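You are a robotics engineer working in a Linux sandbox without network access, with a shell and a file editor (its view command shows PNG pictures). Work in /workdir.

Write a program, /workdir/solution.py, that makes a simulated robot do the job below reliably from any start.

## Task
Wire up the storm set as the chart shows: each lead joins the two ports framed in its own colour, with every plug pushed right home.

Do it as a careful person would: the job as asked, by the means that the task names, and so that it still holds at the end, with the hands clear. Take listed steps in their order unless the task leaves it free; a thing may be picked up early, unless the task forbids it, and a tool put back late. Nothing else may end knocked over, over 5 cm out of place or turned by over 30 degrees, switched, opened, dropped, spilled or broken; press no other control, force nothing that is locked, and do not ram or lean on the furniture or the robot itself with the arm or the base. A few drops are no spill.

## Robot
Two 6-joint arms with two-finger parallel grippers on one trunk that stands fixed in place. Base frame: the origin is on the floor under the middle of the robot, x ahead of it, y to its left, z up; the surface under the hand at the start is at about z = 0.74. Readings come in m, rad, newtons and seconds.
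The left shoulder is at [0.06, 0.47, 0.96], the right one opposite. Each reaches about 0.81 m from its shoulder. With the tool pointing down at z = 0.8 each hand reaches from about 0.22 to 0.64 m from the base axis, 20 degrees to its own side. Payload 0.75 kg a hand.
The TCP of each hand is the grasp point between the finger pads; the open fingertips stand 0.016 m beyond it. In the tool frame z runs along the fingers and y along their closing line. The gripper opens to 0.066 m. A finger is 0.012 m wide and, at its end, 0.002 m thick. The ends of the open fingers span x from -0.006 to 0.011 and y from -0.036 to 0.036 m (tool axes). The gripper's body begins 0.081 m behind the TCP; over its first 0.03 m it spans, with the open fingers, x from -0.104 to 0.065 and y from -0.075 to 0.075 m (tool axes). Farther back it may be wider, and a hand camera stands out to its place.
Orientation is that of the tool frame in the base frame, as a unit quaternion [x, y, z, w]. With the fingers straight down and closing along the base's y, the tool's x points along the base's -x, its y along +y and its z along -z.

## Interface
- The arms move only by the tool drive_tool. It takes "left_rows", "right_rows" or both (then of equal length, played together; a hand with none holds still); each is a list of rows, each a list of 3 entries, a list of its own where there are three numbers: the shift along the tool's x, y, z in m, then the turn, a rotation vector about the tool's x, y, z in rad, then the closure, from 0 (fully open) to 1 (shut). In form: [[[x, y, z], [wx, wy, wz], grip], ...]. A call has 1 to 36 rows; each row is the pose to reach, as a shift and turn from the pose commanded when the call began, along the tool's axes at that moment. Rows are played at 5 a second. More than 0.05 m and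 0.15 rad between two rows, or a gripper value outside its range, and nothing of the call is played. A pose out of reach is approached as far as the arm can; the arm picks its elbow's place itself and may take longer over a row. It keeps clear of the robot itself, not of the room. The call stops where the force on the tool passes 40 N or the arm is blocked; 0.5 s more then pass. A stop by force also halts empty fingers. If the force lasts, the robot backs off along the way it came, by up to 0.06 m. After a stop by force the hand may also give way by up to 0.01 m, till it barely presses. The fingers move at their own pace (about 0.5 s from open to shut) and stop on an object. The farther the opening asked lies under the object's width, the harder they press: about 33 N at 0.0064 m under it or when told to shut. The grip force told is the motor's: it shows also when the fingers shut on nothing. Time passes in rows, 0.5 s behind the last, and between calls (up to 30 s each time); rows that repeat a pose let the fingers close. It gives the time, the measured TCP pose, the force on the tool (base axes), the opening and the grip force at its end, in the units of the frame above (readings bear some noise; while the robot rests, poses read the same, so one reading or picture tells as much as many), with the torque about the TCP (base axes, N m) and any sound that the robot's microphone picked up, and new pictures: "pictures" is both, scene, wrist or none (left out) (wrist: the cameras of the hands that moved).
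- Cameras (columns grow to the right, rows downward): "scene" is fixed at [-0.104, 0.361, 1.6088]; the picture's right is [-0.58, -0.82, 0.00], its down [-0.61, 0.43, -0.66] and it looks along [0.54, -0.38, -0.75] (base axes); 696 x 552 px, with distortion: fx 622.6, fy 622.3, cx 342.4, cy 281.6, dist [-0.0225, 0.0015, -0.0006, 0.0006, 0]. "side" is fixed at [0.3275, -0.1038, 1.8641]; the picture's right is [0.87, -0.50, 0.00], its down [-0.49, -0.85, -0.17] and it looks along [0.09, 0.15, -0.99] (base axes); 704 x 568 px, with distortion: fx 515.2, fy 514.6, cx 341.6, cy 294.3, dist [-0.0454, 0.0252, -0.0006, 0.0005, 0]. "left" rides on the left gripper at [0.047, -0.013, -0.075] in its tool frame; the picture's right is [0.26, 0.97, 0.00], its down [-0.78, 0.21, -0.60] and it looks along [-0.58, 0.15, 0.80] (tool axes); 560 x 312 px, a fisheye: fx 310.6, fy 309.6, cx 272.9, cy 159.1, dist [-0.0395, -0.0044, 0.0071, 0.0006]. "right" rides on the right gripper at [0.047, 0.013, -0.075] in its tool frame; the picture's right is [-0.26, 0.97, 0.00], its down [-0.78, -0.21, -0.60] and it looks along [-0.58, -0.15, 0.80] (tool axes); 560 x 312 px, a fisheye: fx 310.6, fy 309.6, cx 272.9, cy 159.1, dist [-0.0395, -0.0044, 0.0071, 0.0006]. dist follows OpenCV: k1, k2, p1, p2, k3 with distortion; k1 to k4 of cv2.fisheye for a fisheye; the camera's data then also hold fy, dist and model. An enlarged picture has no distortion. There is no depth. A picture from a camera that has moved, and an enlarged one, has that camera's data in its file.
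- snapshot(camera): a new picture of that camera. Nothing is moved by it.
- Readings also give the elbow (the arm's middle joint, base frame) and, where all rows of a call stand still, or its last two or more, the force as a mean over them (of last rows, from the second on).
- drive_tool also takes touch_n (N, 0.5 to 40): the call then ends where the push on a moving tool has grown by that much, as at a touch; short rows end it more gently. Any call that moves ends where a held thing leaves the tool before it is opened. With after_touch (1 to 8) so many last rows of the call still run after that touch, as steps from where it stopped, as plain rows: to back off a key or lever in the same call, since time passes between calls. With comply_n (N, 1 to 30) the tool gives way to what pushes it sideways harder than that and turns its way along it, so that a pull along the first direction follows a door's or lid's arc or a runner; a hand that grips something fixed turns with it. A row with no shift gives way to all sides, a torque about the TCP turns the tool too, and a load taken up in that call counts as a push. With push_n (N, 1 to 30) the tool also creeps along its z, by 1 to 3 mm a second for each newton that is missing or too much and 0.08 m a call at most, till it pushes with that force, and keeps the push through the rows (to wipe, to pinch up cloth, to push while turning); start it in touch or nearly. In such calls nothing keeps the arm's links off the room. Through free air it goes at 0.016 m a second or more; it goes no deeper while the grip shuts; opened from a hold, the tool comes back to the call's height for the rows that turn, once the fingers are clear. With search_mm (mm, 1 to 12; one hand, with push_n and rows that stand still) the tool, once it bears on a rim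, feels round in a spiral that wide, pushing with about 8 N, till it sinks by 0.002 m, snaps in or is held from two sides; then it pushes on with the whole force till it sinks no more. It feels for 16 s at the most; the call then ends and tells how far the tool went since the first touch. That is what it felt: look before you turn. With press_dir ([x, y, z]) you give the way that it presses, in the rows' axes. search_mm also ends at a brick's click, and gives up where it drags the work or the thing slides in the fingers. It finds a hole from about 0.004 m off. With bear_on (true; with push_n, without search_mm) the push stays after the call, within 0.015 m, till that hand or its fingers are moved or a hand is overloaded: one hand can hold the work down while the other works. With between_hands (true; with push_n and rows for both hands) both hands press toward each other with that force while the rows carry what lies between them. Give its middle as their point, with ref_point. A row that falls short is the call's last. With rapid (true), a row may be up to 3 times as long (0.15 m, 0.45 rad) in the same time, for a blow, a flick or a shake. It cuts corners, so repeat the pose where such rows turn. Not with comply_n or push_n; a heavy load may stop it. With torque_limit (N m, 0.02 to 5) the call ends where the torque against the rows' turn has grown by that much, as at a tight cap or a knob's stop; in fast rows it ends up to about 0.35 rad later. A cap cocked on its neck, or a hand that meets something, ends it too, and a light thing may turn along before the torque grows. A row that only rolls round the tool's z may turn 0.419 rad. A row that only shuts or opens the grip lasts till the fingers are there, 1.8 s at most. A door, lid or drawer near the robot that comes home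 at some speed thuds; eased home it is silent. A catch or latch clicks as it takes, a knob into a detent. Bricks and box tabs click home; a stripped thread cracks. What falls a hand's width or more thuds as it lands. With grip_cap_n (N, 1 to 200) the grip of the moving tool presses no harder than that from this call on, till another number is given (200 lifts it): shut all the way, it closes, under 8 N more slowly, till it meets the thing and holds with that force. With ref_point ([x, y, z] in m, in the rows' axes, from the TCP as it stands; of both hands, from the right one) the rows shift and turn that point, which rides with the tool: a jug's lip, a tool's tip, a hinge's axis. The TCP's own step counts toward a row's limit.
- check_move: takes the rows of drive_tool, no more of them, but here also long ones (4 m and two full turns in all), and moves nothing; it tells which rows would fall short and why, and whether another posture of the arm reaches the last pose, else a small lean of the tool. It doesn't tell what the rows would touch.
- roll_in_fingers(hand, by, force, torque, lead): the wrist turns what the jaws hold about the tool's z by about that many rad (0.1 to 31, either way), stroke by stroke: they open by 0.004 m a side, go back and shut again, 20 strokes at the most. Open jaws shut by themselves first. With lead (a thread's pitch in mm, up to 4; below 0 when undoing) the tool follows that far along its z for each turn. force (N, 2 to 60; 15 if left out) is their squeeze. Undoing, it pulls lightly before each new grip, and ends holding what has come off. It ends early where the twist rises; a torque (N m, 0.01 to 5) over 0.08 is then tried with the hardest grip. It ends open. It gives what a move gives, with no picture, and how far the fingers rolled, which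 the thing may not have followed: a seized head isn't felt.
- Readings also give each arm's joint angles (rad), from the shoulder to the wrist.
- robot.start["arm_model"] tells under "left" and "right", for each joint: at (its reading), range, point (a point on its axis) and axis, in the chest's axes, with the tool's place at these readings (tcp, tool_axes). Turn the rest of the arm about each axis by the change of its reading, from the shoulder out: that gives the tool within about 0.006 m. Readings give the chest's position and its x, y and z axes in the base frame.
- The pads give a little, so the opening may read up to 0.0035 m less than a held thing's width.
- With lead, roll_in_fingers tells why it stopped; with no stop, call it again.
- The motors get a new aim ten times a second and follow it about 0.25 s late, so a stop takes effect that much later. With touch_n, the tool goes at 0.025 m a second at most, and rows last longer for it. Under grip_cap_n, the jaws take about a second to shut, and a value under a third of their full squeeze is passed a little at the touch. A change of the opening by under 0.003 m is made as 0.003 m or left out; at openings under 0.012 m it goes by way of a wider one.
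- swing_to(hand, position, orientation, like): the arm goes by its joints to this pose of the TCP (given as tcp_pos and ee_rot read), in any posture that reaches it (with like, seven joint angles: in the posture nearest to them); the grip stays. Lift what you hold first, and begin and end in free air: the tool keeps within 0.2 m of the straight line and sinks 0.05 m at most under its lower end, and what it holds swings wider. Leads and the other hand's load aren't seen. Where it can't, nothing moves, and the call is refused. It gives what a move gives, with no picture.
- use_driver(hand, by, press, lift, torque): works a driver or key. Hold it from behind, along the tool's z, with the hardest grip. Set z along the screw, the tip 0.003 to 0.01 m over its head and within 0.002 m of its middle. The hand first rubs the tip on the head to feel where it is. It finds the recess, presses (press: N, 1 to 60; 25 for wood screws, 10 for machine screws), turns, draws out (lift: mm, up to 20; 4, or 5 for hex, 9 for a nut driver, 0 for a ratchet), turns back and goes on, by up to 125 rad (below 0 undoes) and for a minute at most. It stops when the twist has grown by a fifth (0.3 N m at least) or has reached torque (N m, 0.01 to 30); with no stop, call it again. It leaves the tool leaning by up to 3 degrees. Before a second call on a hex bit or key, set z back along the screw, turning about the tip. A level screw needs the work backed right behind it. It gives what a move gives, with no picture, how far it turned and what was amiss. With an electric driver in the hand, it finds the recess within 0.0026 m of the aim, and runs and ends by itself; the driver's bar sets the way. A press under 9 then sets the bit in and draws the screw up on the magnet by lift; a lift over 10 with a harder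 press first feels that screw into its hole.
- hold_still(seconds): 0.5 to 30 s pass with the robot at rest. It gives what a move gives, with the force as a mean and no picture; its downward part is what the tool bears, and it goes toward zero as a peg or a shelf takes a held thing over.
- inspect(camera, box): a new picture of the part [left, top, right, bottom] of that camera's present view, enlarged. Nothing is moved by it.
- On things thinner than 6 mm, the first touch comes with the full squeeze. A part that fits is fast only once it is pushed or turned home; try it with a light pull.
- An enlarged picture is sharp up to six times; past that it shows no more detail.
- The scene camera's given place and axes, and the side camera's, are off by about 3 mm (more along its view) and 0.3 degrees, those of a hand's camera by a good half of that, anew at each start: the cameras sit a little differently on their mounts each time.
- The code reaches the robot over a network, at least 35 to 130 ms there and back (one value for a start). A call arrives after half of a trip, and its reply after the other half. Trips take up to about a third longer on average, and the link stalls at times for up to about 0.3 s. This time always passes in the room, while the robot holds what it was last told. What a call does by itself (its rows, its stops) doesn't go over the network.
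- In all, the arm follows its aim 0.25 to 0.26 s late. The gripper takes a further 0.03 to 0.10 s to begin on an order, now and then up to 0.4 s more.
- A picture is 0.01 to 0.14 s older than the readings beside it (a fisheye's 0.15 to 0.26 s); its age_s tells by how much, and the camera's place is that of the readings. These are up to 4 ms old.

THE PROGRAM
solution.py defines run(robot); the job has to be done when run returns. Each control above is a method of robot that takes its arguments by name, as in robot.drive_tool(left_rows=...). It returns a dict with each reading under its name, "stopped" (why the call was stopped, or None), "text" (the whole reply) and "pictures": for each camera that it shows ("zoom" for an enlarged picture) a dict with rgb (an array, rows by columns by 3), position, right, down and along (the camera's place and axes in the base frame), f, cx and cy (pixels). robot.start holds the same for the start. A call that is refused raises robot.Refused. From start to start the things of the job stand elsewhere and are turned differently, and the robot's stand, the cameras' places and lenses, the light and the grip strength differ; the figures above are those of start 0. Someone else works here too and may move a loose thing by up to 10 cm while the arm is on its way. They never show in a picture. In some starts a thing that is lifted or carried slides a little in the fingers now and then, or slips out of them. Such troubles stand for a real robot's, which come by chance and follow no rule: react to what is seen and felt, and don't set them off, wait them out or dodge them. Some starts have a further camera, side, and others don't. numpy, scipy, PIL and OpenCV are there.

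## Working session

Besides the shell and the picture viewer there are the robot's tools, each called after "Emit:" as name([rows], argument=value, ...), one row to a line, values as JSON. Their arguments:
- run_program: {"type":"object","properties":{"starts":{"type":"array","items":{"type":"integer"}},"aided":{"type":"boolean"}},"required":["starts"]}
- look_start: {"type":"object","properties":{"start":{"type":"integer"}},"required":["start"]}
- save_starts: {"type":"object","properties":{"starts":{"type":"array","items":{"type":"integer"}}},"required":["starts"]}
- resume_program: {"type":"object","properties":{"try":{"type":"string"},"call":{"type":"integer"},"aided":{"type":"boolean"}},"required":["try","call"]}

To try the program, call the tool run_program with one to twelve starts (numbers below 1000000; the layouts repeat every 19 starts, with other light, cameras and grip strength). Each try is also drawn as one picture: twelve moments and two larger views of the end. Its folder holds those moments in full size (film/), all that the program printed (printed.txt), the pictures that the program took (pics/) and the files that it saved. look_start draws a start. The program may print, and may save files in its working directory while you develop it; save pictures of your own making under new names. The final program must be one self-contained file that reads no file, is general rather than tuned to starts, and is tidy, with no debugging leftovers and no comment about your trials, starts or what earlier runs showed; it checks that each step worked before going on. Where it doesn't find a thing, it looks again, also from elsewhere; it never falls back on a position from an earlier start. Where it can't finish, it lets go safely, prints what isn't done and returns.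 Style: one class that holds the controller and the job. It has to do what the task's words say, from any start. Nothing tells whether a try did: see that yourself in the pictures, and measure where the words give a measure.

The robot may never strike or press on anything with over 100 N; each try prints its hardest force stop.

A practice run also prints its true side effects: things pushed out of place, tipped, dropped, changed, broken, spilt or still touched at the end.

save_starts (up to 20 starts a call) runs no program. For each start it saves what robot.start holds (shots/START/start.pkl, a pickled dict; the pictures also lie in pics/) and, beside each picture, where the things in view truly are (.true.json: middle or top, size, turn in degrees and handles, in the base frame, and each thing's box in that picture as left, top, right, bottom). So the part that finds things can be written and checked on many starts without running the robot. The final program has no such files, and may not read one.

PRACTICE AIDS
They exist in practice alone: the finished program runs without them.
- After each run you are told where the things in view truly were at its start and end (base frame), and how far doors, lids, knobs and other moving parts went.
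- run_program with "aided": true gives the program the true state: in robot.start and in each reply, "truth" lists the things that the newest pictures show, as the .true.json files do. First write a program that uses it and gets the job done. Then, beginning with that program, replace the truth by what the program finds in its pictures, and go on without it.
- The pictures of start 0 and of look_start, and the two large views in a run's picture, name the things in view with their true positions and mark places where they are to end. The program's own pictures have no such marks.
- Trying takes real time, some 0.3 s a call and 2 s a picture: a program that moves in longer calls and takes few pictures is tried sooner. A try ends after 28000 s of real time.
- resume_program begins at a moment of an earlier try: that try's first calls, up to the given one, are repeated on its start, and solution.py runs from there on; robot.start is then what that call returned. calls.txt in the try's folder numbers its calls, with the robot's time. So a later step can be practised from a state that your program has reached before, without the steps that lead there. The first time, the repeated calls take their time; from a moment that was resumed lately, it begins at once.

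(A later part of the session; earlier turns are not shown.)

View /workdir/v/m.png

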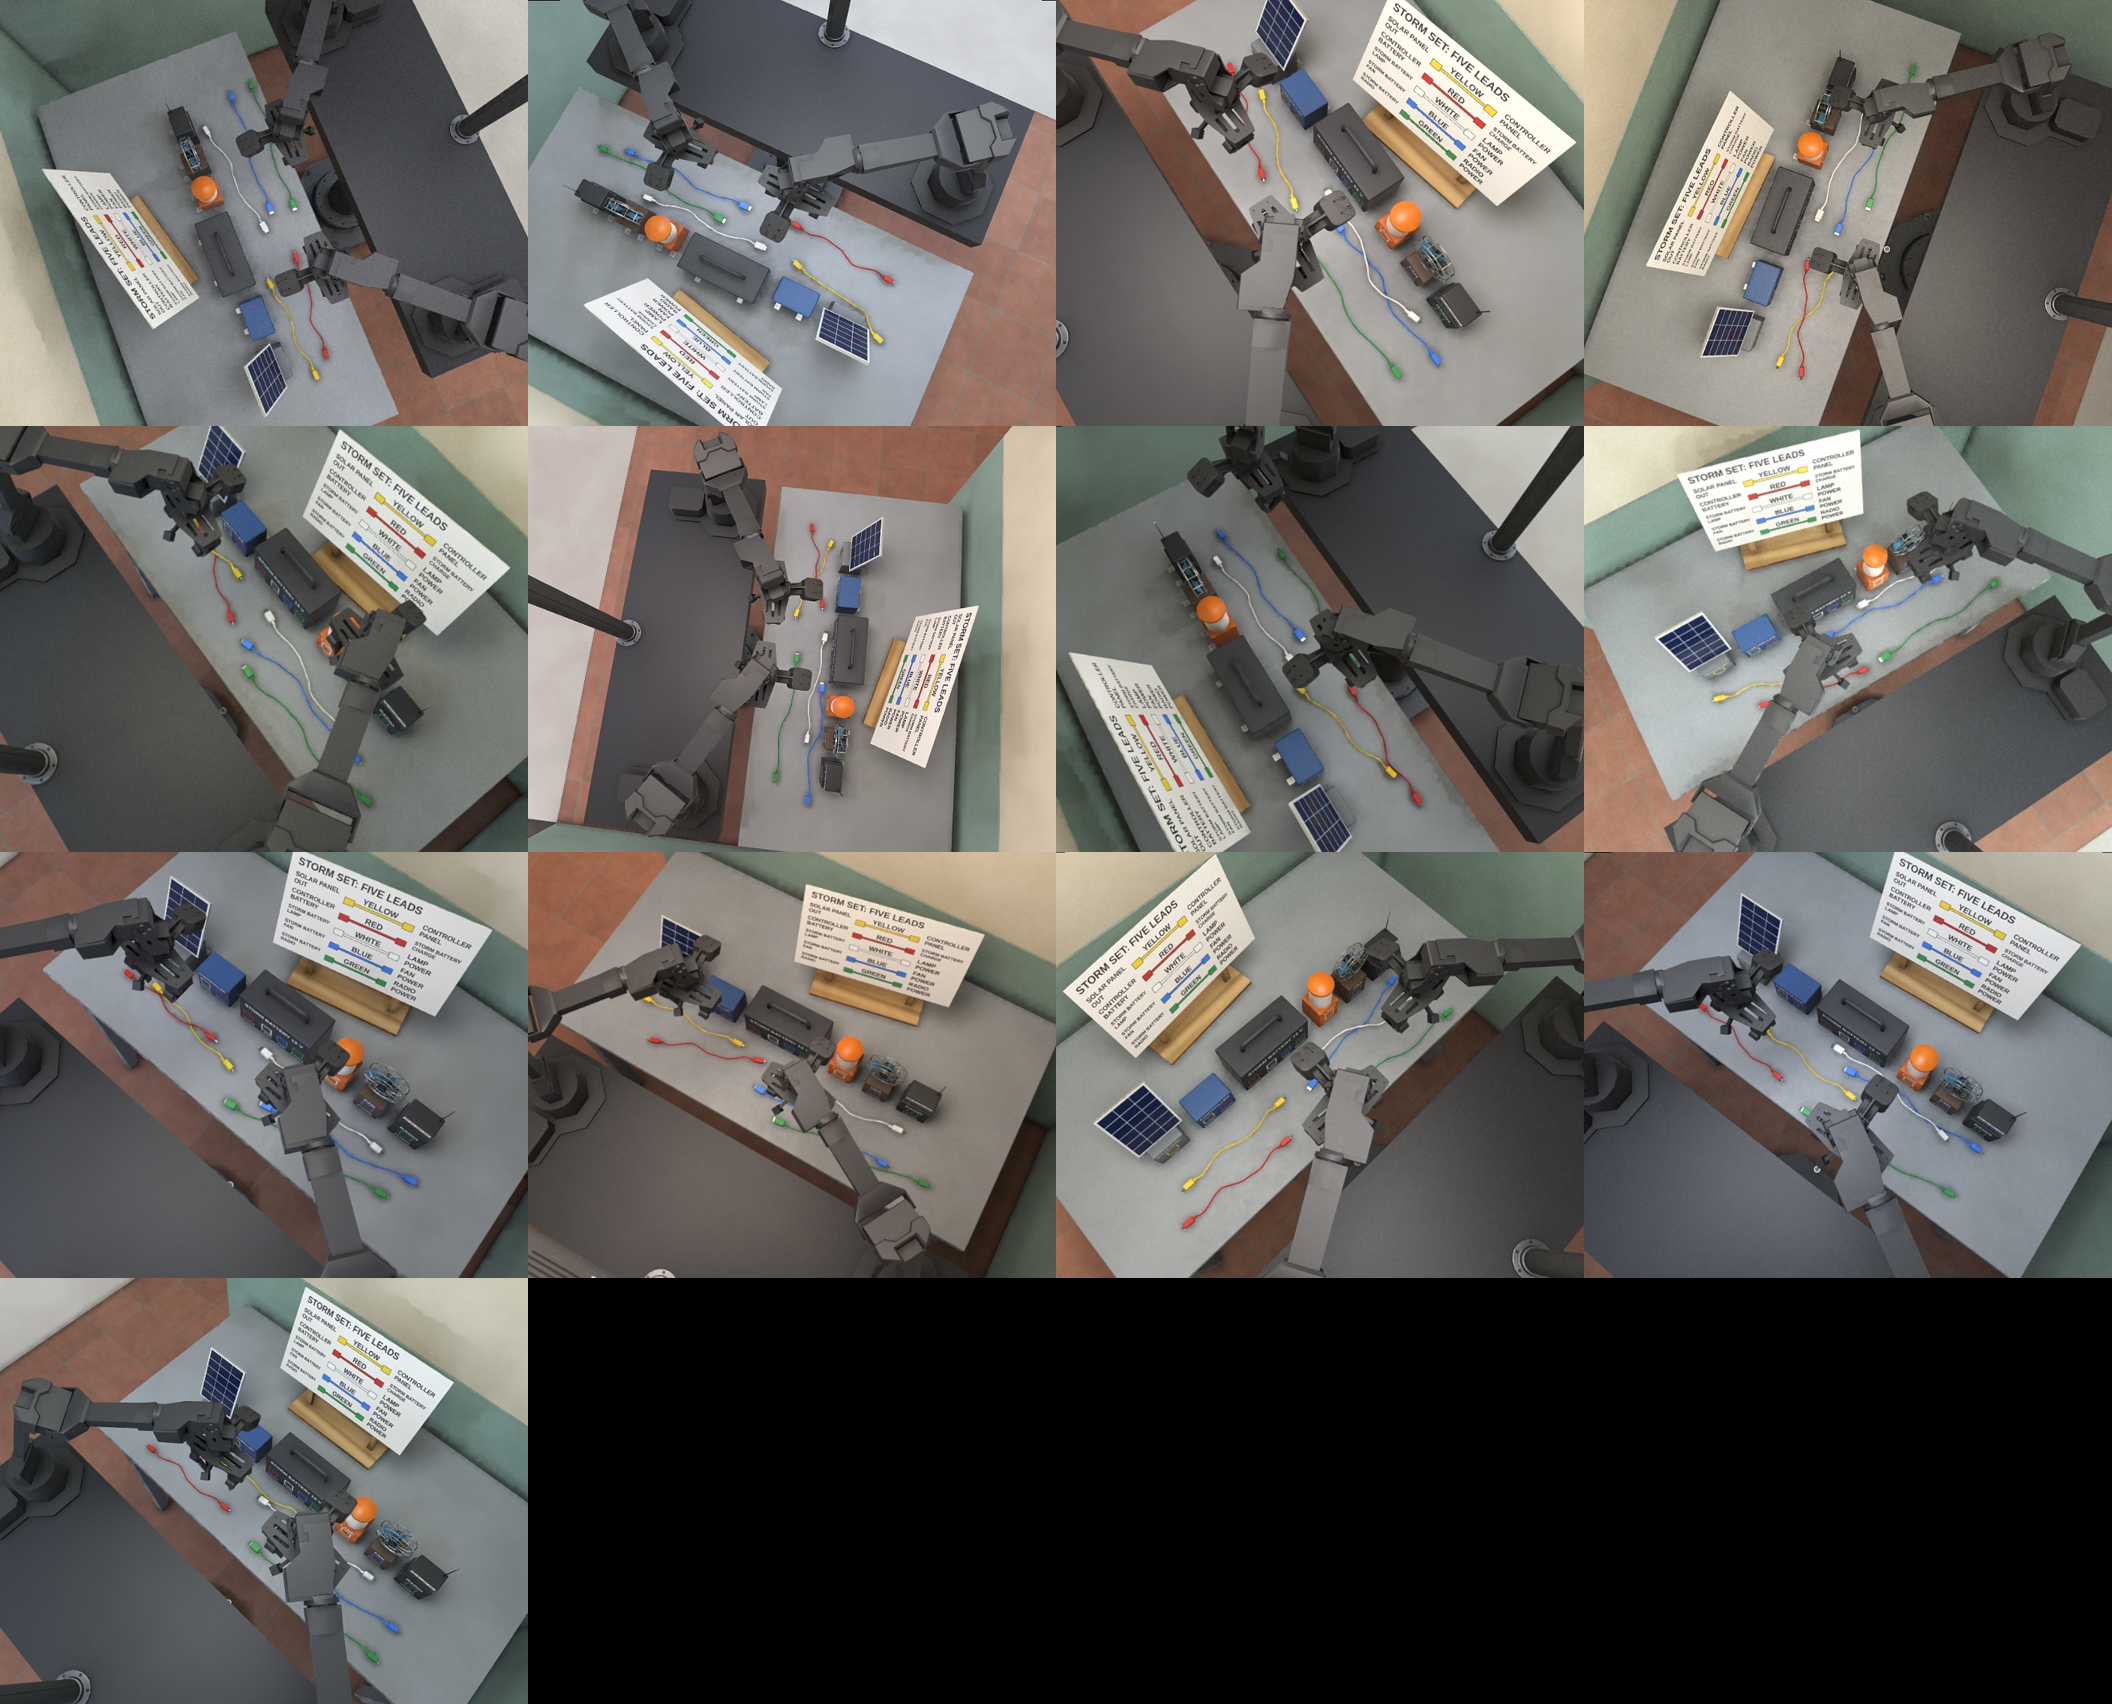

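```bash
mkdir -p /workdir/dev; cd /workdir; cat > dev/base.py <<'EOF'
import numpy as np, pickle, cv2
from scipy.spatial.transform import Rotation as Rot
np.set_printoptions(precision=4, suppress=True, linewidth=160)
def hand_R(yaw, tilt, roll=0.0):
    R0 = np.diag([-1., 1, -1])
    return Rot.from_euler('ZX', [yaw, roll]).as_matrix() @ Rot.from_euler('y', -tilt).as_matrix() @ R0
class B:
    def __init__(s, robot):
        s.r = robot; s.last = robot.start; s.log=[robot.start]
        s.cmd = {h: s.pose(h) for h in ('left','right')}
        s.grip = {'left':0.,'right':0.}
    def pose(s, h):
        return np.array(s.last[h+'_tcp_pos']), Rot.from_quat(s.last[h+'_ee_rot']).as_matrix()
    def call(s, name, **k):
        o = getattr(s.r, name)(**k)
        o2=dict(o); o2['call']=(name,k); o2['cmd']=dict(s.cmd); s.log.append(o2)
        if 'left_tcp_pos' in o: s.last = o
        return o
    def move(s, h, p, R=None, grip=None, step=0.03, hold=0, pictures=None, **k):
        p0, R0 = s.cmd[h]; p=np.array(p,float)
        if R is None: R = R0
        if grip is not None: s.grip[h] = grip
        d = R0.T @ (p - p0); w = Rot.from_matrix(R0.T @ R).as_rotvec()
        n = int(max(1, np.ceil(np.linalg.norm(d)/step), np.ceil(np.linalg.norm(w)/0.12)))
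        rows = [[(d*i/n).tolist(), (w*i/n).tolist(), s.grip[h]] for i in list(range(1, n+1))+[n]*hold]
        if pictures: k['pictures']=pictures
        s.cmd[h] = (p, R)
        o = s.call('drive_tool', **{h+'_rows': rows}, **k)
        pm, Rm = s.pose(h)
        print(h, 'cmd', p, 'err mm', ((pm-p)*1000).round(1), 'rot deg', np.degrees(Rot.from_matrix(Rm@R.T).as_rotvec()).round(2), 'F', o[h+'_contact_force'], 'w', o[h+'_gripper_width'], o['stopped'], 't', o['time_s'])
        return o
    def save(s, name='log.pkl'):
        pickle.dump(s.log, open(name,'wb'))
EOF
cat dev/base.py > solution.py; cat >> solution.py <<'EOF'
def run(robot):
    b = B(robot); d=np.radians
    try:
        o=b.move('left',[0.40,0.36,0.90],hand_R(0,d(35)),pictures='both'); print(o['text']); print(o.keys())
        b.move('right',[0.40,-0.30,0.90],hand_R(0,d(35)),pictures='both')
        for y in (0.38,0.26,0.12):
            b.move('left',[0.45,y,0.79],pictures='wrist')
            o=b.call('inspect',camera='left',box=[180,90,366,194]); print(o['text']); print({k:(v.shape if k=='rgb' else v) for k,v in o['pictures']['zoom'].items()})
        b.move('left',[0.40,0.36,0.90])
        for y in (-0.34,-0.22,-0.13,0.0):
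            b.move('right',[0.45,y,0.79],pictures='wrist')
            o=b.call('inspect',camera='right',box=[200,70,340,210]); print(o['pictures']['zoom']['rgb'].shape)
        b.move('right',[0.49,0.0,0.785],pictures='both')
        o=b.call('inspect',camera='right',box=[230,110,320,160]); print(o['pictures']['zoom']['rgb'].shape)
        for dy in (1,2,3,4,5,6,5,4,3,2,1,0,-1,-2):
            b.move('right',[0.49,dy*0.001,0.785])
        for dz in (1,2,3,4,5,6,5,4,3,2,1,0,-1,-2):
            b.move('right',[0.49,-0.002,0.785+dz*0.001])
        o=b.call('check_move',right_rows=[[[0,0,0.3],[0,0,0],0]]); print(o['text'],o.keys())
        o=b.call('snapshot',camera='right'); print(o['text'],o.keys())
    finally:
        b.save()
EOF
```

```text
(no output)
```

Emit:
run_program(starts=[0], aided=true)

```text
start 0: the program ran to its end; ended at 40 s after 49 calls; force stops 0; side effects: none; picture: runs/002_start0/film.png
truly, at the start (base frame, m): yellow lead middle [0.476, 0.256, 0.743]; yellow round plug middle [0.474, 0.404, 0.747], turned 1.0 degrees; yellow round plug middle [0.478, 0.108, 0.747], turned -179.0 degrees; red lead middle [0.326, 0.181, 0.743]; red round plug middle [0.343, 0.328, 0.747], turned -6.0 degrees; red round plug middle [0.31, 0.033, 0.747], turned 174.0 degrees; white lead middle [0.47, -0.193, 0.744]; white flat plug middle [0.428, -0.022, 0.747], turned 10.0 degrees; white round plug middle [0.497, -0.367, 0.747], turned 180.0 degrees; blue lead middle [0.467, -0.168, 0.743]; blue flat plug middle [0.494, 0.016, 0.747], turned -5.0 degrees; blue round plug middle [0.443, -0.352, 0.747], turned 178.0 degrees; green lead middle [0.356, -0.196, 0.743]; green flat plug middle [0.354, 0.007, 0.747], turned 0.0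 degrees; green round plug middle [0.357, -0.399, 0.747], turned -180.0 degrees
truly, at the end (base frame, m): yellow lead middle [0.476, 0.256, 0.743]; yellow round plug middle [0.474, 0.404, 0.747], turned 1.0 degrees; yellow round plug middle [0.478, 0.108, 0.747], turned -179.0 degrees; red lead middle [0.326, 0.181, 0.743]; red round plug middle [0.343, 0.328, 0.747], turned -6.0 degrees; red round plug middle [0.31, 0.033, 0.747], turned 174.0 degrees; white lead middle [0.47, -0.193, 0.744]; white flat plug middle [0.428, -0.022, 0.747], turned 10.0 degrees; white round plug middle [0.497, -0.367, 0.747], turned 180.0 degrees; blue lead middle [0.467, -0.168, 0.743]; blue flat plug middle [0.494, 0.016, 0.747], turned -5.0 degrees; blue round plug middle [0.443, -0.352, 0.747], turned 178.0 degrees; green lead middle [0.356, -0.196, 0.743]; green flat plug middle [0.354, 0.007, 0.747], turned 0.0 degrees; green round plug middle [0.357, -0.399, 0.747], turned -180.0 degrees; wiring chart middle [0.807, 0.091, 0.928], turned -78.0 degrees
] w 0.0659 None t 26.9
right cmd [0.49  0.    0.785] err mm [-1.2  0.8 -6.1] rot deg [-0.62  0.45  0.05] F [4.6, 6.5, -0.9] w 0.0659 None t 27.7
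right cmd [ 0.49  -0.001  0.785] err mm [-1.   0.9 -7. ] rot deg [-0.62  0.45  0.05] F [3.1, 4.5, -0.2] w 0.0659 None t 28.4
right cmd [ 0.49  -0.002  0.785] err mm [ -1.6  -0.2 -10.3] rot deg [-0.83  0.67 -0.02] F [3.8, 6.3, -1.4] w 0.0659 None t 29.2
right cmd [ 0.49  -0.002  0.786] err mm [ -2.3  -1.  -12.3] rot deg [-0.98  0.81  0.05] F [3.3, 6.7, -2.0] w 0.0659 None t 29.9
right cmd [ 0.49  -0.002  0.787] err mm [ -2.2  -1.2 -13.3] rot deg [-0.98  0.81  0.05] F [4.1, 6.2, -1.7] w 0.0659 None t 30.7
right cmd [ 0.49  -0.002  0.788] err mm [ -2.2  -1.3 -14.2] rot deg [-0.98  0.81  0.05] F [5.6, 7.6, -2.4] w 0.0659 None t 31.4
right cmd [ 0.49  -0.002  0.789] err mm [ -2.2  -1.4 -15.2] rot deg [-0.98  0.81  0.05] F [4.0, 6.7, -2.8] w 0.0659 None t 32.2
right cmd [ 0.49  -0.002  0.79 ] err mm [ -2.2  -1.5 -16.1] rot deg [-0.98  0.81  0.05] F [4.7, 7.8, -2.5] w 0.0659 None t 33.0
right cmd [ 0.49  -0.002  0.791] err mm [ -2.2  -1.7 -17.1] rot deg [-0.98  0.81  0.05] F [5.9, 7.4, -2.6] w 0.0659 None t 33.7
right cmd [ 0.49  -0.002  0.79 ] err mm [ -2.2  -1.8 -16. ] rot deg [-0.98  0.81  0.05] F [4.5, 6.4, -3.0] w 0.0659 None t 34.5
right cmd [ 0.49  -0.002  0.789] err mm [ -2.1  -1.9 -14.9] rot deg [-1.09  0.81  0.02] F [1.5, 2.7, -1.4] w 0.0659 None t 35.2
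right cmd [ 0.49  -0.002  0.788] err mm [ -2.1  -1.8 -13.7] rot deg [-1.09  0.81  0.02] F [1.1, 2.3, -1.7] w 0.0659 None t 36.0
right cmd [ 0.49  -0.002  0.787] err mm [ -2.2  -1.9 -12.5] rot deg [-1.09  0.81  0.02] F [1.6, 2.2, -1.8] w 0.0659 None t 36.7
right cmd [ 0.49  -0.002  0.786] err mm [ -2.2  -2.1 -11.5] rot deg [-0.94  0.81 -0.06] F [4.3, 6.5, -1.4] w 0.0659 None t 37.5
right cmd [ 0.49  -0.002  0.785] err mm [ -2.2  -2.  -10.4] rot deg [-0.94  0.81 -0.06] F [1.0, 1.3, -0.6] w 0.0659 None t 38.2
right cmd [ 0.49  -0.002  0.784] err mm [-2.1 -2.  -9.3] rot deg [-0.94  0.81 -0.06] F [0.6, 1.0, 0.0] w 0.0659 None t 39.0
right cmd [ 0.49  -0.002  0.783] err mm [-2.  -1.9 -8.1] rot deg [-0.91  0.7  -0.17] F [-0.4, 0.4, -0.6] w 0.0659 None t 39.7
right hand would fall short: row 1 (row 1: joint 2 at its end (1 is at the shoulder); short by 0.239 m and 0.0 rad; no clear posture reaches the last pose from here) dict_keys(['stopped', 'text', 'right hand would fall short', 'truth', 'pictures'])
taken dict_keys(['stopped', 'text', 'taken', 'truth', 'pictures'])
```

```bash
cd /workdir; ls -R runs/002_start0 | head -70; head -c 7000 runs/002_start0/printed.txt; head -20 runs/002_start0/calls.txt
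```

```text
runs/002_start0:
calls.txt
film
film.png
log.pkl
pics
printed.txt
solution.py

runs/002_start0/film:
00_0s.png
01_2s.png
02_5s.png
03_12s.png
04_18s.png
05_19s.png
06_19s.png
07_24s.png
08_29s.png
09_34s.png
10_40s.png
11_40s.png

runs/002_start0/pics:
000_left.json
000_left.png
000_right.json
000_right.png
000_scene.json
000_scene.png
000_side.json
000_side.png
001_left.json
001_left.png
001_scene.json
001_scene.png
002_right.json
002_right.png
002_scene.json
002_scene.png
003_left.json
003_left.png
004_zoom.json
004_zoom.png
005_left.json
005_left.png
006_zoom.json
006_zoom.png
007_left.json
007_left.png
008_zoom.json
008_zoom.png
011_right.json
011_right.png
012_zoom.json
012_zoom.png
013_right.json
013_right.png
014_zoom.json
014_zoom.png
015_right.json
015_right.png
016_zoom.json
016_zoom.png
017_right.json
017_right.png
019_zoom.json
019_zoom.png
020_right.json
020_right.png
left cmd [0.4  0.36 0.9 ] err mm [ 1.3 -4.5  5.2] rot deg [-0.43 -0.06  0.22] F [1.0, -0.9, 0.8] w 0.0659 None t 2.4
time_s: 2.4
left_tcp_pos: [0.4013, 0.3555, 0.9052]
left_ee_rot: [-0.003, 0.953, -0.003, 0.301]
left_contact_force: [1.0, -0.9, 0.8]
left_torque: [0.02, 0.01, 0.07]
left_gripper_width: 0.0659
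left_gripper_force: 0.1
left_joint angles: [0.466, -0.11, 0.0, 2.393, -0.733, 0.389, 1.093]
left_elbow: [0.0841, 0.4578, 1.2651]
right_tcp_pos: [0.3389, -0.1023, 1.0148]
right_ee_rot: [0.0, 1.0, -0.006, -0.004]
right_contact_force: [0.8, 3.0, 1.2]
right_torque: [-0.08, 0.1, 0.0]
right_gripper_width: 0.0659
right_gripper_force: 0.1
right_joint angles: [0.923, 0.372, 0.0, 1.21, -0.002, 1.574, 0.922]
right_elbow: [0.1591, -0.339, 1.2183]
left joints allow a turn about the tool's z of: [4.189, -1.92]
chest position: [0.0, -0.0003, 0.9601]
chest axes: [[1.0, 0.0, 0.0], [0.0, 1.0, 0.0], [0.0, 0.0, 1.0]]
dict_keys(['stopped', 'text', 'time_s', 'left_tcp_pos', 'left_ee_rot', 'left_contact_force', 'left_torque', 'left_gripper_width', 'left_gripper_force', 'left_joint angles', 'left_elbow', 'right_tcp_pos', 'right_ee_rot', 'right_contact_force', 'right_torque', 'right_gripper_width', 'right_gripper_force', 'right_joint angles', 'right_elbow', "left joints allow a turn about the tool's z of", 'chest position', 'chest axes', 'truth', 'pictures'])
right cmd [ 0.4 -0.3  0.9] err mm [ 0.2  3.2 -3.1] rot deg [ 0.21  0.92 -0.29] F [3.5, 2.2, -1.2] w 0.0659 None t 4.5
left cmd [0.45 0.38 0.79] err mm [-3.1 -2.2  4.4] rot deg [-0.83  0.2   0.34] F [-3.7, 0.3, 2.1] w 0.0659 None t 6.1
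2.85 times; it has an f, cx and cy of its own
{'position': array([0.3652, 0.3653, 0.8297]), 'right': array([-0.2131,  0.9642, -0.1577]), 'down': array([0.2953, 0.2174, 0.9303]), 'along': array([ 0.9313,  0.1517, -0.3311]), 'f': 885.8, 'cx': 279.6, 'cy': 332.2, 'age_s': 0.2, 'rgb': (560, 560, 3)}
left cmd [0.45 0.26 0.79] err mm [-0.5  0.7  4.5] rot deg [-0.25 -0.02  0.04] F [-3.2, 2.2, 2.1] w 0.0659 None t 7.5
2.85 times; it has an f, cx and cy of its own
{'position': array([0.3674, 0.2476, 0.8298]), 'right': array([-0.213 ,  0.965 , -0.1529]), 'down': array([0.291 , 0.212 , 0.9329]), 'along': array([ 0.9327,  0.1543, -0.326 ]), 'f': 885.8, 'cx': 279.6, 'cy': 332.2, 'age_s': 0.197, 'rgb': (560, 560, 3)}
left cmd [0.45 0.12 0.79] err mm [2.6 2.1 3.4] rot deg [-0.18 -0.17  0.18] F [-3.6, 3.9, 1.3] w 0.0659 None t 9.2
2.85 times; it has an f, cx and cy of its own
{'position': array([0.3707, 0.1083, 0.8284]), 'right': array([-0.2152,  0.965 , -0.15  ]), 'down': array([0.2893, 0.2096, 0.934 ]), 'along': array([ 0.9327,  0.1576, -0.3243]), 'f': 885.8, 'cx': 279.6, 'cy': 332.2, 'age_s': 0.205, 'rgb': (560, 560, 3)}
left cmd [0.4  0.36 0.9 ] err mm [ 0.2 -3.  -2.8] rot deg [ 0.25  0.7  -0.04] F [4.0, -2.9, -1.3] w 0.0659 None t 11.6
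right cmd [ 0.45 -0.34  0.79] err mm [-1.3  2.9  4.4] rot deg [ 0.83 -0.06 -0.34] F [-2.9, -0.6, 2.8] w 0.0659 None t 13.2
(560, 560, 3)
right cmd [ 0.45 -0.22  0.79] err mm [ 1.1 -1.2  3.5] rot deg [ 0.69 -0.06  0.1 ] F [-3.2, -2.8, 1.7] w 0.0659 None t 14.8
(560, 560, 3)
right cmd [ 0.45 -0.13  0.79] err mm [-0.6 -0.8  3.7] rot deg [ 0.51 -0.17 -0.08] F [-1.6, -3.6, 1.2] w 0.0659 None t 16.0
(560, 560, 3)
right cmd [0.45 0.   0.79] err mm [ 2.4 -1.8  4.8] rot deg [ 0.18 -0.17 -0.18] F [-3.4, -6.4, 0.8] w 0.0659 None t 17.6
(560, 560, 3)
right cmd [0.49  0.    0.785] err mm [-0.4  1.   4.6] rot deg [ 0.22 -0.17  0.07] F [-3.8, -7.2, 0.7] w 0.0659 None t 18.6
(560, 560, 3)
right cmd [0.49  0.001 0.785] err mm [0.2 0.9 4.1] rot deg [ 0.11 -0.17  0.03] F [-5.1, -7.2, 1.3] w 0.0659 None t 19.4
right cmd [0.49  0.002 0.785] err mm [0.6 0.4 4. ] rot deg [ 0.11 -0.17  0.03] F [-5.1, -6.9, 0.7] w 0.0659 None t 20.2
right cmd [0.49  0.003 0.785] err mm [1.5 0.5 4.2] rot deg [ 0.25 -0.28 -0.04] F [-5.7, -8.3, 1.4] w 0.0659 None t 20.9
right cmd [0.49  0.004 0.785] err mm [ 1.8 -0.3  4.5] rot deg [ 0.29 -0.28 -0.15] F [-4.9, -8.0, 0.8] w 0.0659 None t 21.7
right cmd [0.49  0.005 0.785] err mm [ 2.3 -0.5  4.9] rot deg [ 0.21 -0.17 -0.29] F [-5.0, -8.2, 1.2] w 0.0659 None t 22.4
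right cmd [0.49  0.006 0.785] err mm [ 2.7 -0.5  4.7] rot deg [ 0.21 -0.17 -0.29] F [-5.5, -8.7, 0.7] w 0.0659 None t 23.2
right cmd [0.49  0.005 0.785] err mm [2.6 0.6 4.7] rot deg [ 0.21 -0.17 -0.29] F [-1.6, -0.7, 1.3] w 0.0659 None t 23.9
right cmd [0.49  0.004 0.785] err mm [1.9 0.6 3. ] rot deg [ 0.07 -0.02 -0.22] F [2.1, 2.7, 1.0] w 0.0659 None t 24.7
right cmd [0.49  0.003 0.785] err mm [1.6 1.2 1.8] rot deg [ 0.07  0.09 -0.22] F [2.3, 3.7, 0.6] w 0.0659 None t 25.4
right cmd [0.49  0.002 0.785] err mm [0.7 1.5 0.3] rot deg [-0.18  0.2  -0.18] F [1.8, 3.9, -0.3] w 0.0659 None t 26.2
right cmd [0.49  0.001 0.785] err mm [-0.3  0.6 -3.5] rot deg [-0.44  0.45 -0.14] F [2.8, 5.2, 0.6] w 0.0659 None t 26.9
right cmd [0.49  0.    0.785] err mm [-1.2  0.8 -6.1] rot deg [-0.62  0.45  0.05] F [4.6, 6.5, -0.9] w 0.0659 None t 27.7
right cmd [ 0.49  -0.001  0.785] err mm [-1.   0.9 -7. ] rot deg [-0.62  0.45  0.05] F [3.1, 4.5, -0.2] w 0.0659 None t 28.4
right cmd [ 0.49  -0.002  0.785] err mm [ -1.6  -0.2 -10.3] rot deg [-0.83  0.67 -0.02] F [3.8, 6.3, -1.4] w 0.0659 None t 29.2
right cmd [ 0.49  -0.002  0.786] err mm [ -2.3  -1.  -12.3] rot deg [-0.98  0.81  0.05] F [3.3, 6.7, -2.0] w 0.0659 None t 29.9
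right cmd [ 0.49  -0.002  0.787] err mm [ -2.2  -1.2 -13.3] rot deg [-0.98  0.81  0.05] F [4.1, 6.2, -1.7] w 0.0659 None t 30.7
right cmd [ 0.49  -0.002  0.788] err mm [ -2.2  -1.3 -14.2] rot deg [-0.98  0.81  0.05] F [5.6, 7.6, -2.4] w 0.0659 None t 31.4
right cmd [ 0.49  -0.002  0.789] err mm [ -2.2  -1.4 -15.2] rot deg [-0.98  0.81  0.05] F [4.0, 6.7, -2.8] w 0.0659 None t 32.2
right cmd [ 0.49  -0.002  0.79 ] err mm [ -2.2  -1.5 -16.1] rot deg [-0.98  0.81  0.05] F [4.7, 7.8, -2.5] w 0.0659 None t 33.0
right cmd [ 0.49  -0.002  0.791] err mm [ -2.2  -1.7 -17.1] rot deg [-0.98  0.81  0.05] F [5.9, 7.4, -2.6] w 0.0659 None t 33.7
right cmd [ 0.49  -0.002  0.79 ] err mm [ -2.2  -1.8 -16. ] rot deg [-0.98  0.81  0.05] F [4.5, 6.4, -3.0] w 0.0659 None t 34.5
right cmd [ 0.49  -0.002  0.789] err mm [ -2.1  -1.9 -14.9] rot deg [-1.09  0.81  0.02] F [1.5, 2.7, -1.4] w 0.0659 None t 35.2
right cmd [ 0.49  -0.002  0.788] err mm [ -2.1  -1.8 -13.7] rot deg [-1.09  0.81  0.02] F [1.1, 2.3, -1.7] w 0.0659 None t 36.0
right cmd [ 0.49  -0.002  0.787] err mm [ -2.2  -1.9 -12.5] rot deg [-1.09  0.81  0.02] F [1.6, 2.2, -1.8] w 0.0659 None t 36.7
right cmd [ 0.49  -0.002  0.786] err mm [ -2.2  -2.1 -11.5] rot deg [-0.94  0.81 -0.06] F [4.3, 6.5, -1.4] w 0.0659 None t 37.5
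right cmd [ 0.49  -0.002  0.785] err mm [ -2.2  -2.  -10.4] rot deg [-0.94  0.81 -0.06] F [1.0, 1.3, -0.6] w 0.0659 None t 38.2
right cmd [ 0.49  -0.002  0.784] err mm [-2.1 -2.  -9.3] rot deg [-0.94  0.81 -0.06] F [0.6, 1.0, 0.0] w 0.0659 None t 39.0
right cmd [ 0.49  -0.002  0.783] err mm [-2.  -1.9 -8.1] rot deg [-0.91  0.7  -0.17] F [-0.4, 0.4, -0.6] w 0.0659 None 1 2.4 s drive_tool
2 4.5 s drive_tool
3 6.1 s drive_tool
4 6.2 s inspect
5 7.5 s drive_tool
6 7.6 s inspect
7 9.2 s drive_tool
8 9.2 s inspect
9 11.6 s drive_tool
10 13.2 s drive_tool
11 13.2 s inspect
12 14.8 s drive_tool
13 14.8 s inspect
14 16.0 s drive_tool
15 16.1 s inspect
16 17.6 s drive_tool
17 17.7 s inspect
18 18.6 s drive_tool
19 18.7 s inspect
20 19.4 s drive_tool
```

View /workdir/runs/002_start0/film.png

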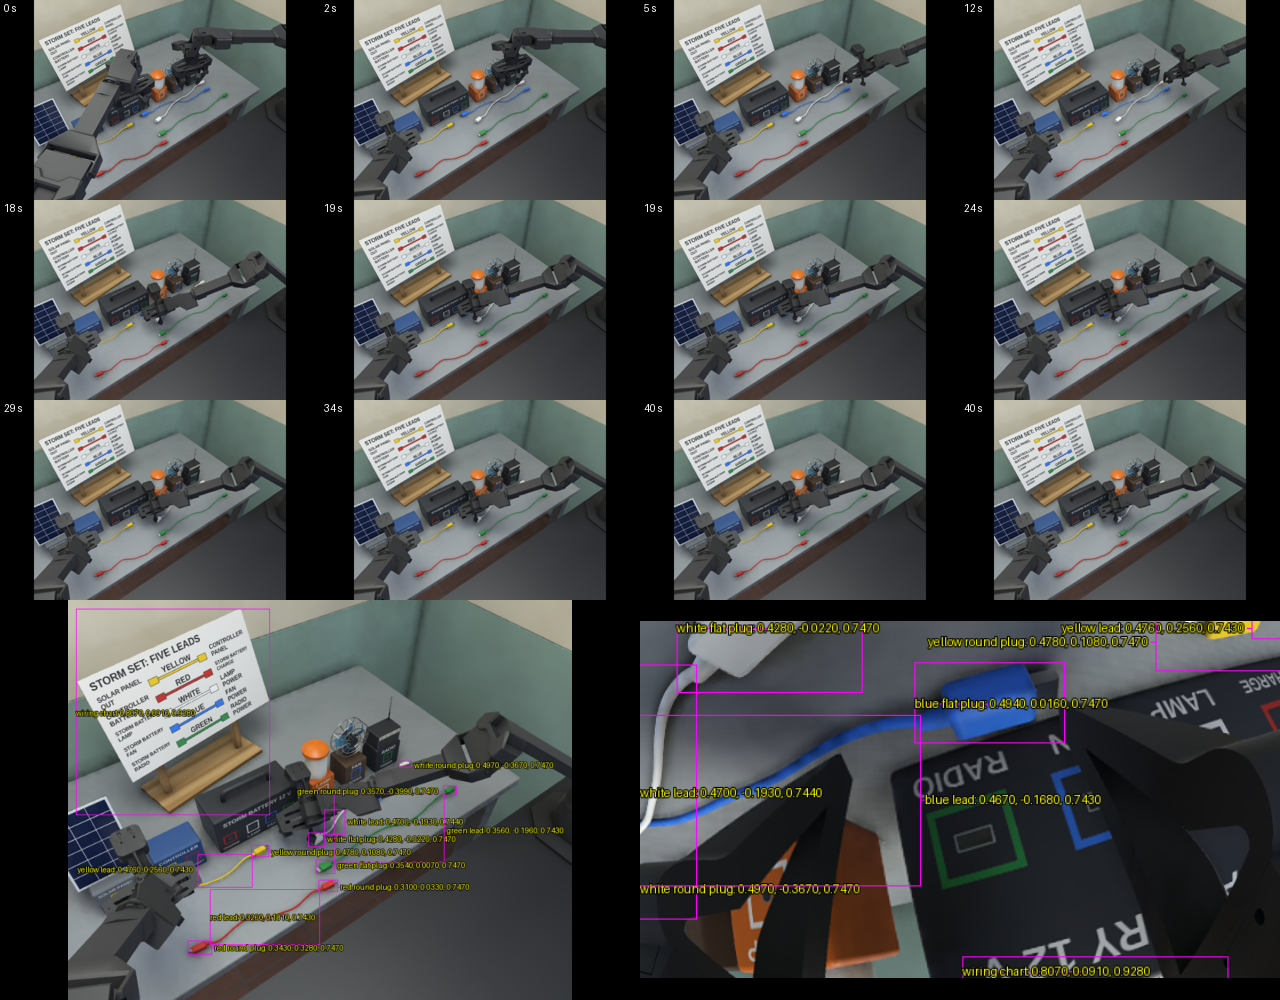

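```bash
cd /workdir; cat > dev/mont.py <<'EOF'
import sys
from PIL import Image, ImageDraw
def mont(files,out,cols=3,scale=1.0,rot=True):
    ims=[]
    for f in files:
        im=Image.open(f).convert('RGB') if isinstance(f,str) else Image.fromarray(f)
        if rot and not (isinstance(f,str) and ('scene' in f or 'side' in f or 'film' in f)): im=im.rotate(180)
        if scale!=1: im=im.resize((int(im.width*scale),int(im.height*scale)),Image.LANCZOS)
        if isinstance(f,str): ImageDraw.Draw(im).text((3,3),f.split('/')[-1],fill=(255,255,0))
        ims.append(im)
    w=max(i.width for i in ims); rows=[ims[i:i+cols] for i in range(0,len(ims),cols)]
    M=Image.new('RGB',(w*cols,sum(max(i.height for i in r) for r in rows))); y=0
    for r in rows:
        for k,i in enumerate(r): M.paste(i,(k*w,y))
        y+=max(i.height for i in r)
    M.save(out)
if __name__=='__main__':
    mont(sys.argv[3:],'/workdir/v/m.png',int(sys.argv[1]),float(sys.argv[2]))
EOF
cd runs/002_start0/pics; ls | grep png | tail -8; python3 ../../../dev/mont.py 3 1 001_left.png 002_right.png 003_left.png 005_left.png 007_left.png 011_right.png 013_right.png 015_right.png 017_right.png 004_zoom.png 012_zoom.png 021_zoom.png
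```

```text
015_right.png
016_zoom.png
017_right.png
019_zoom.png
020_right.png
020_scene.png
021_zoom.png
055_right.png
```

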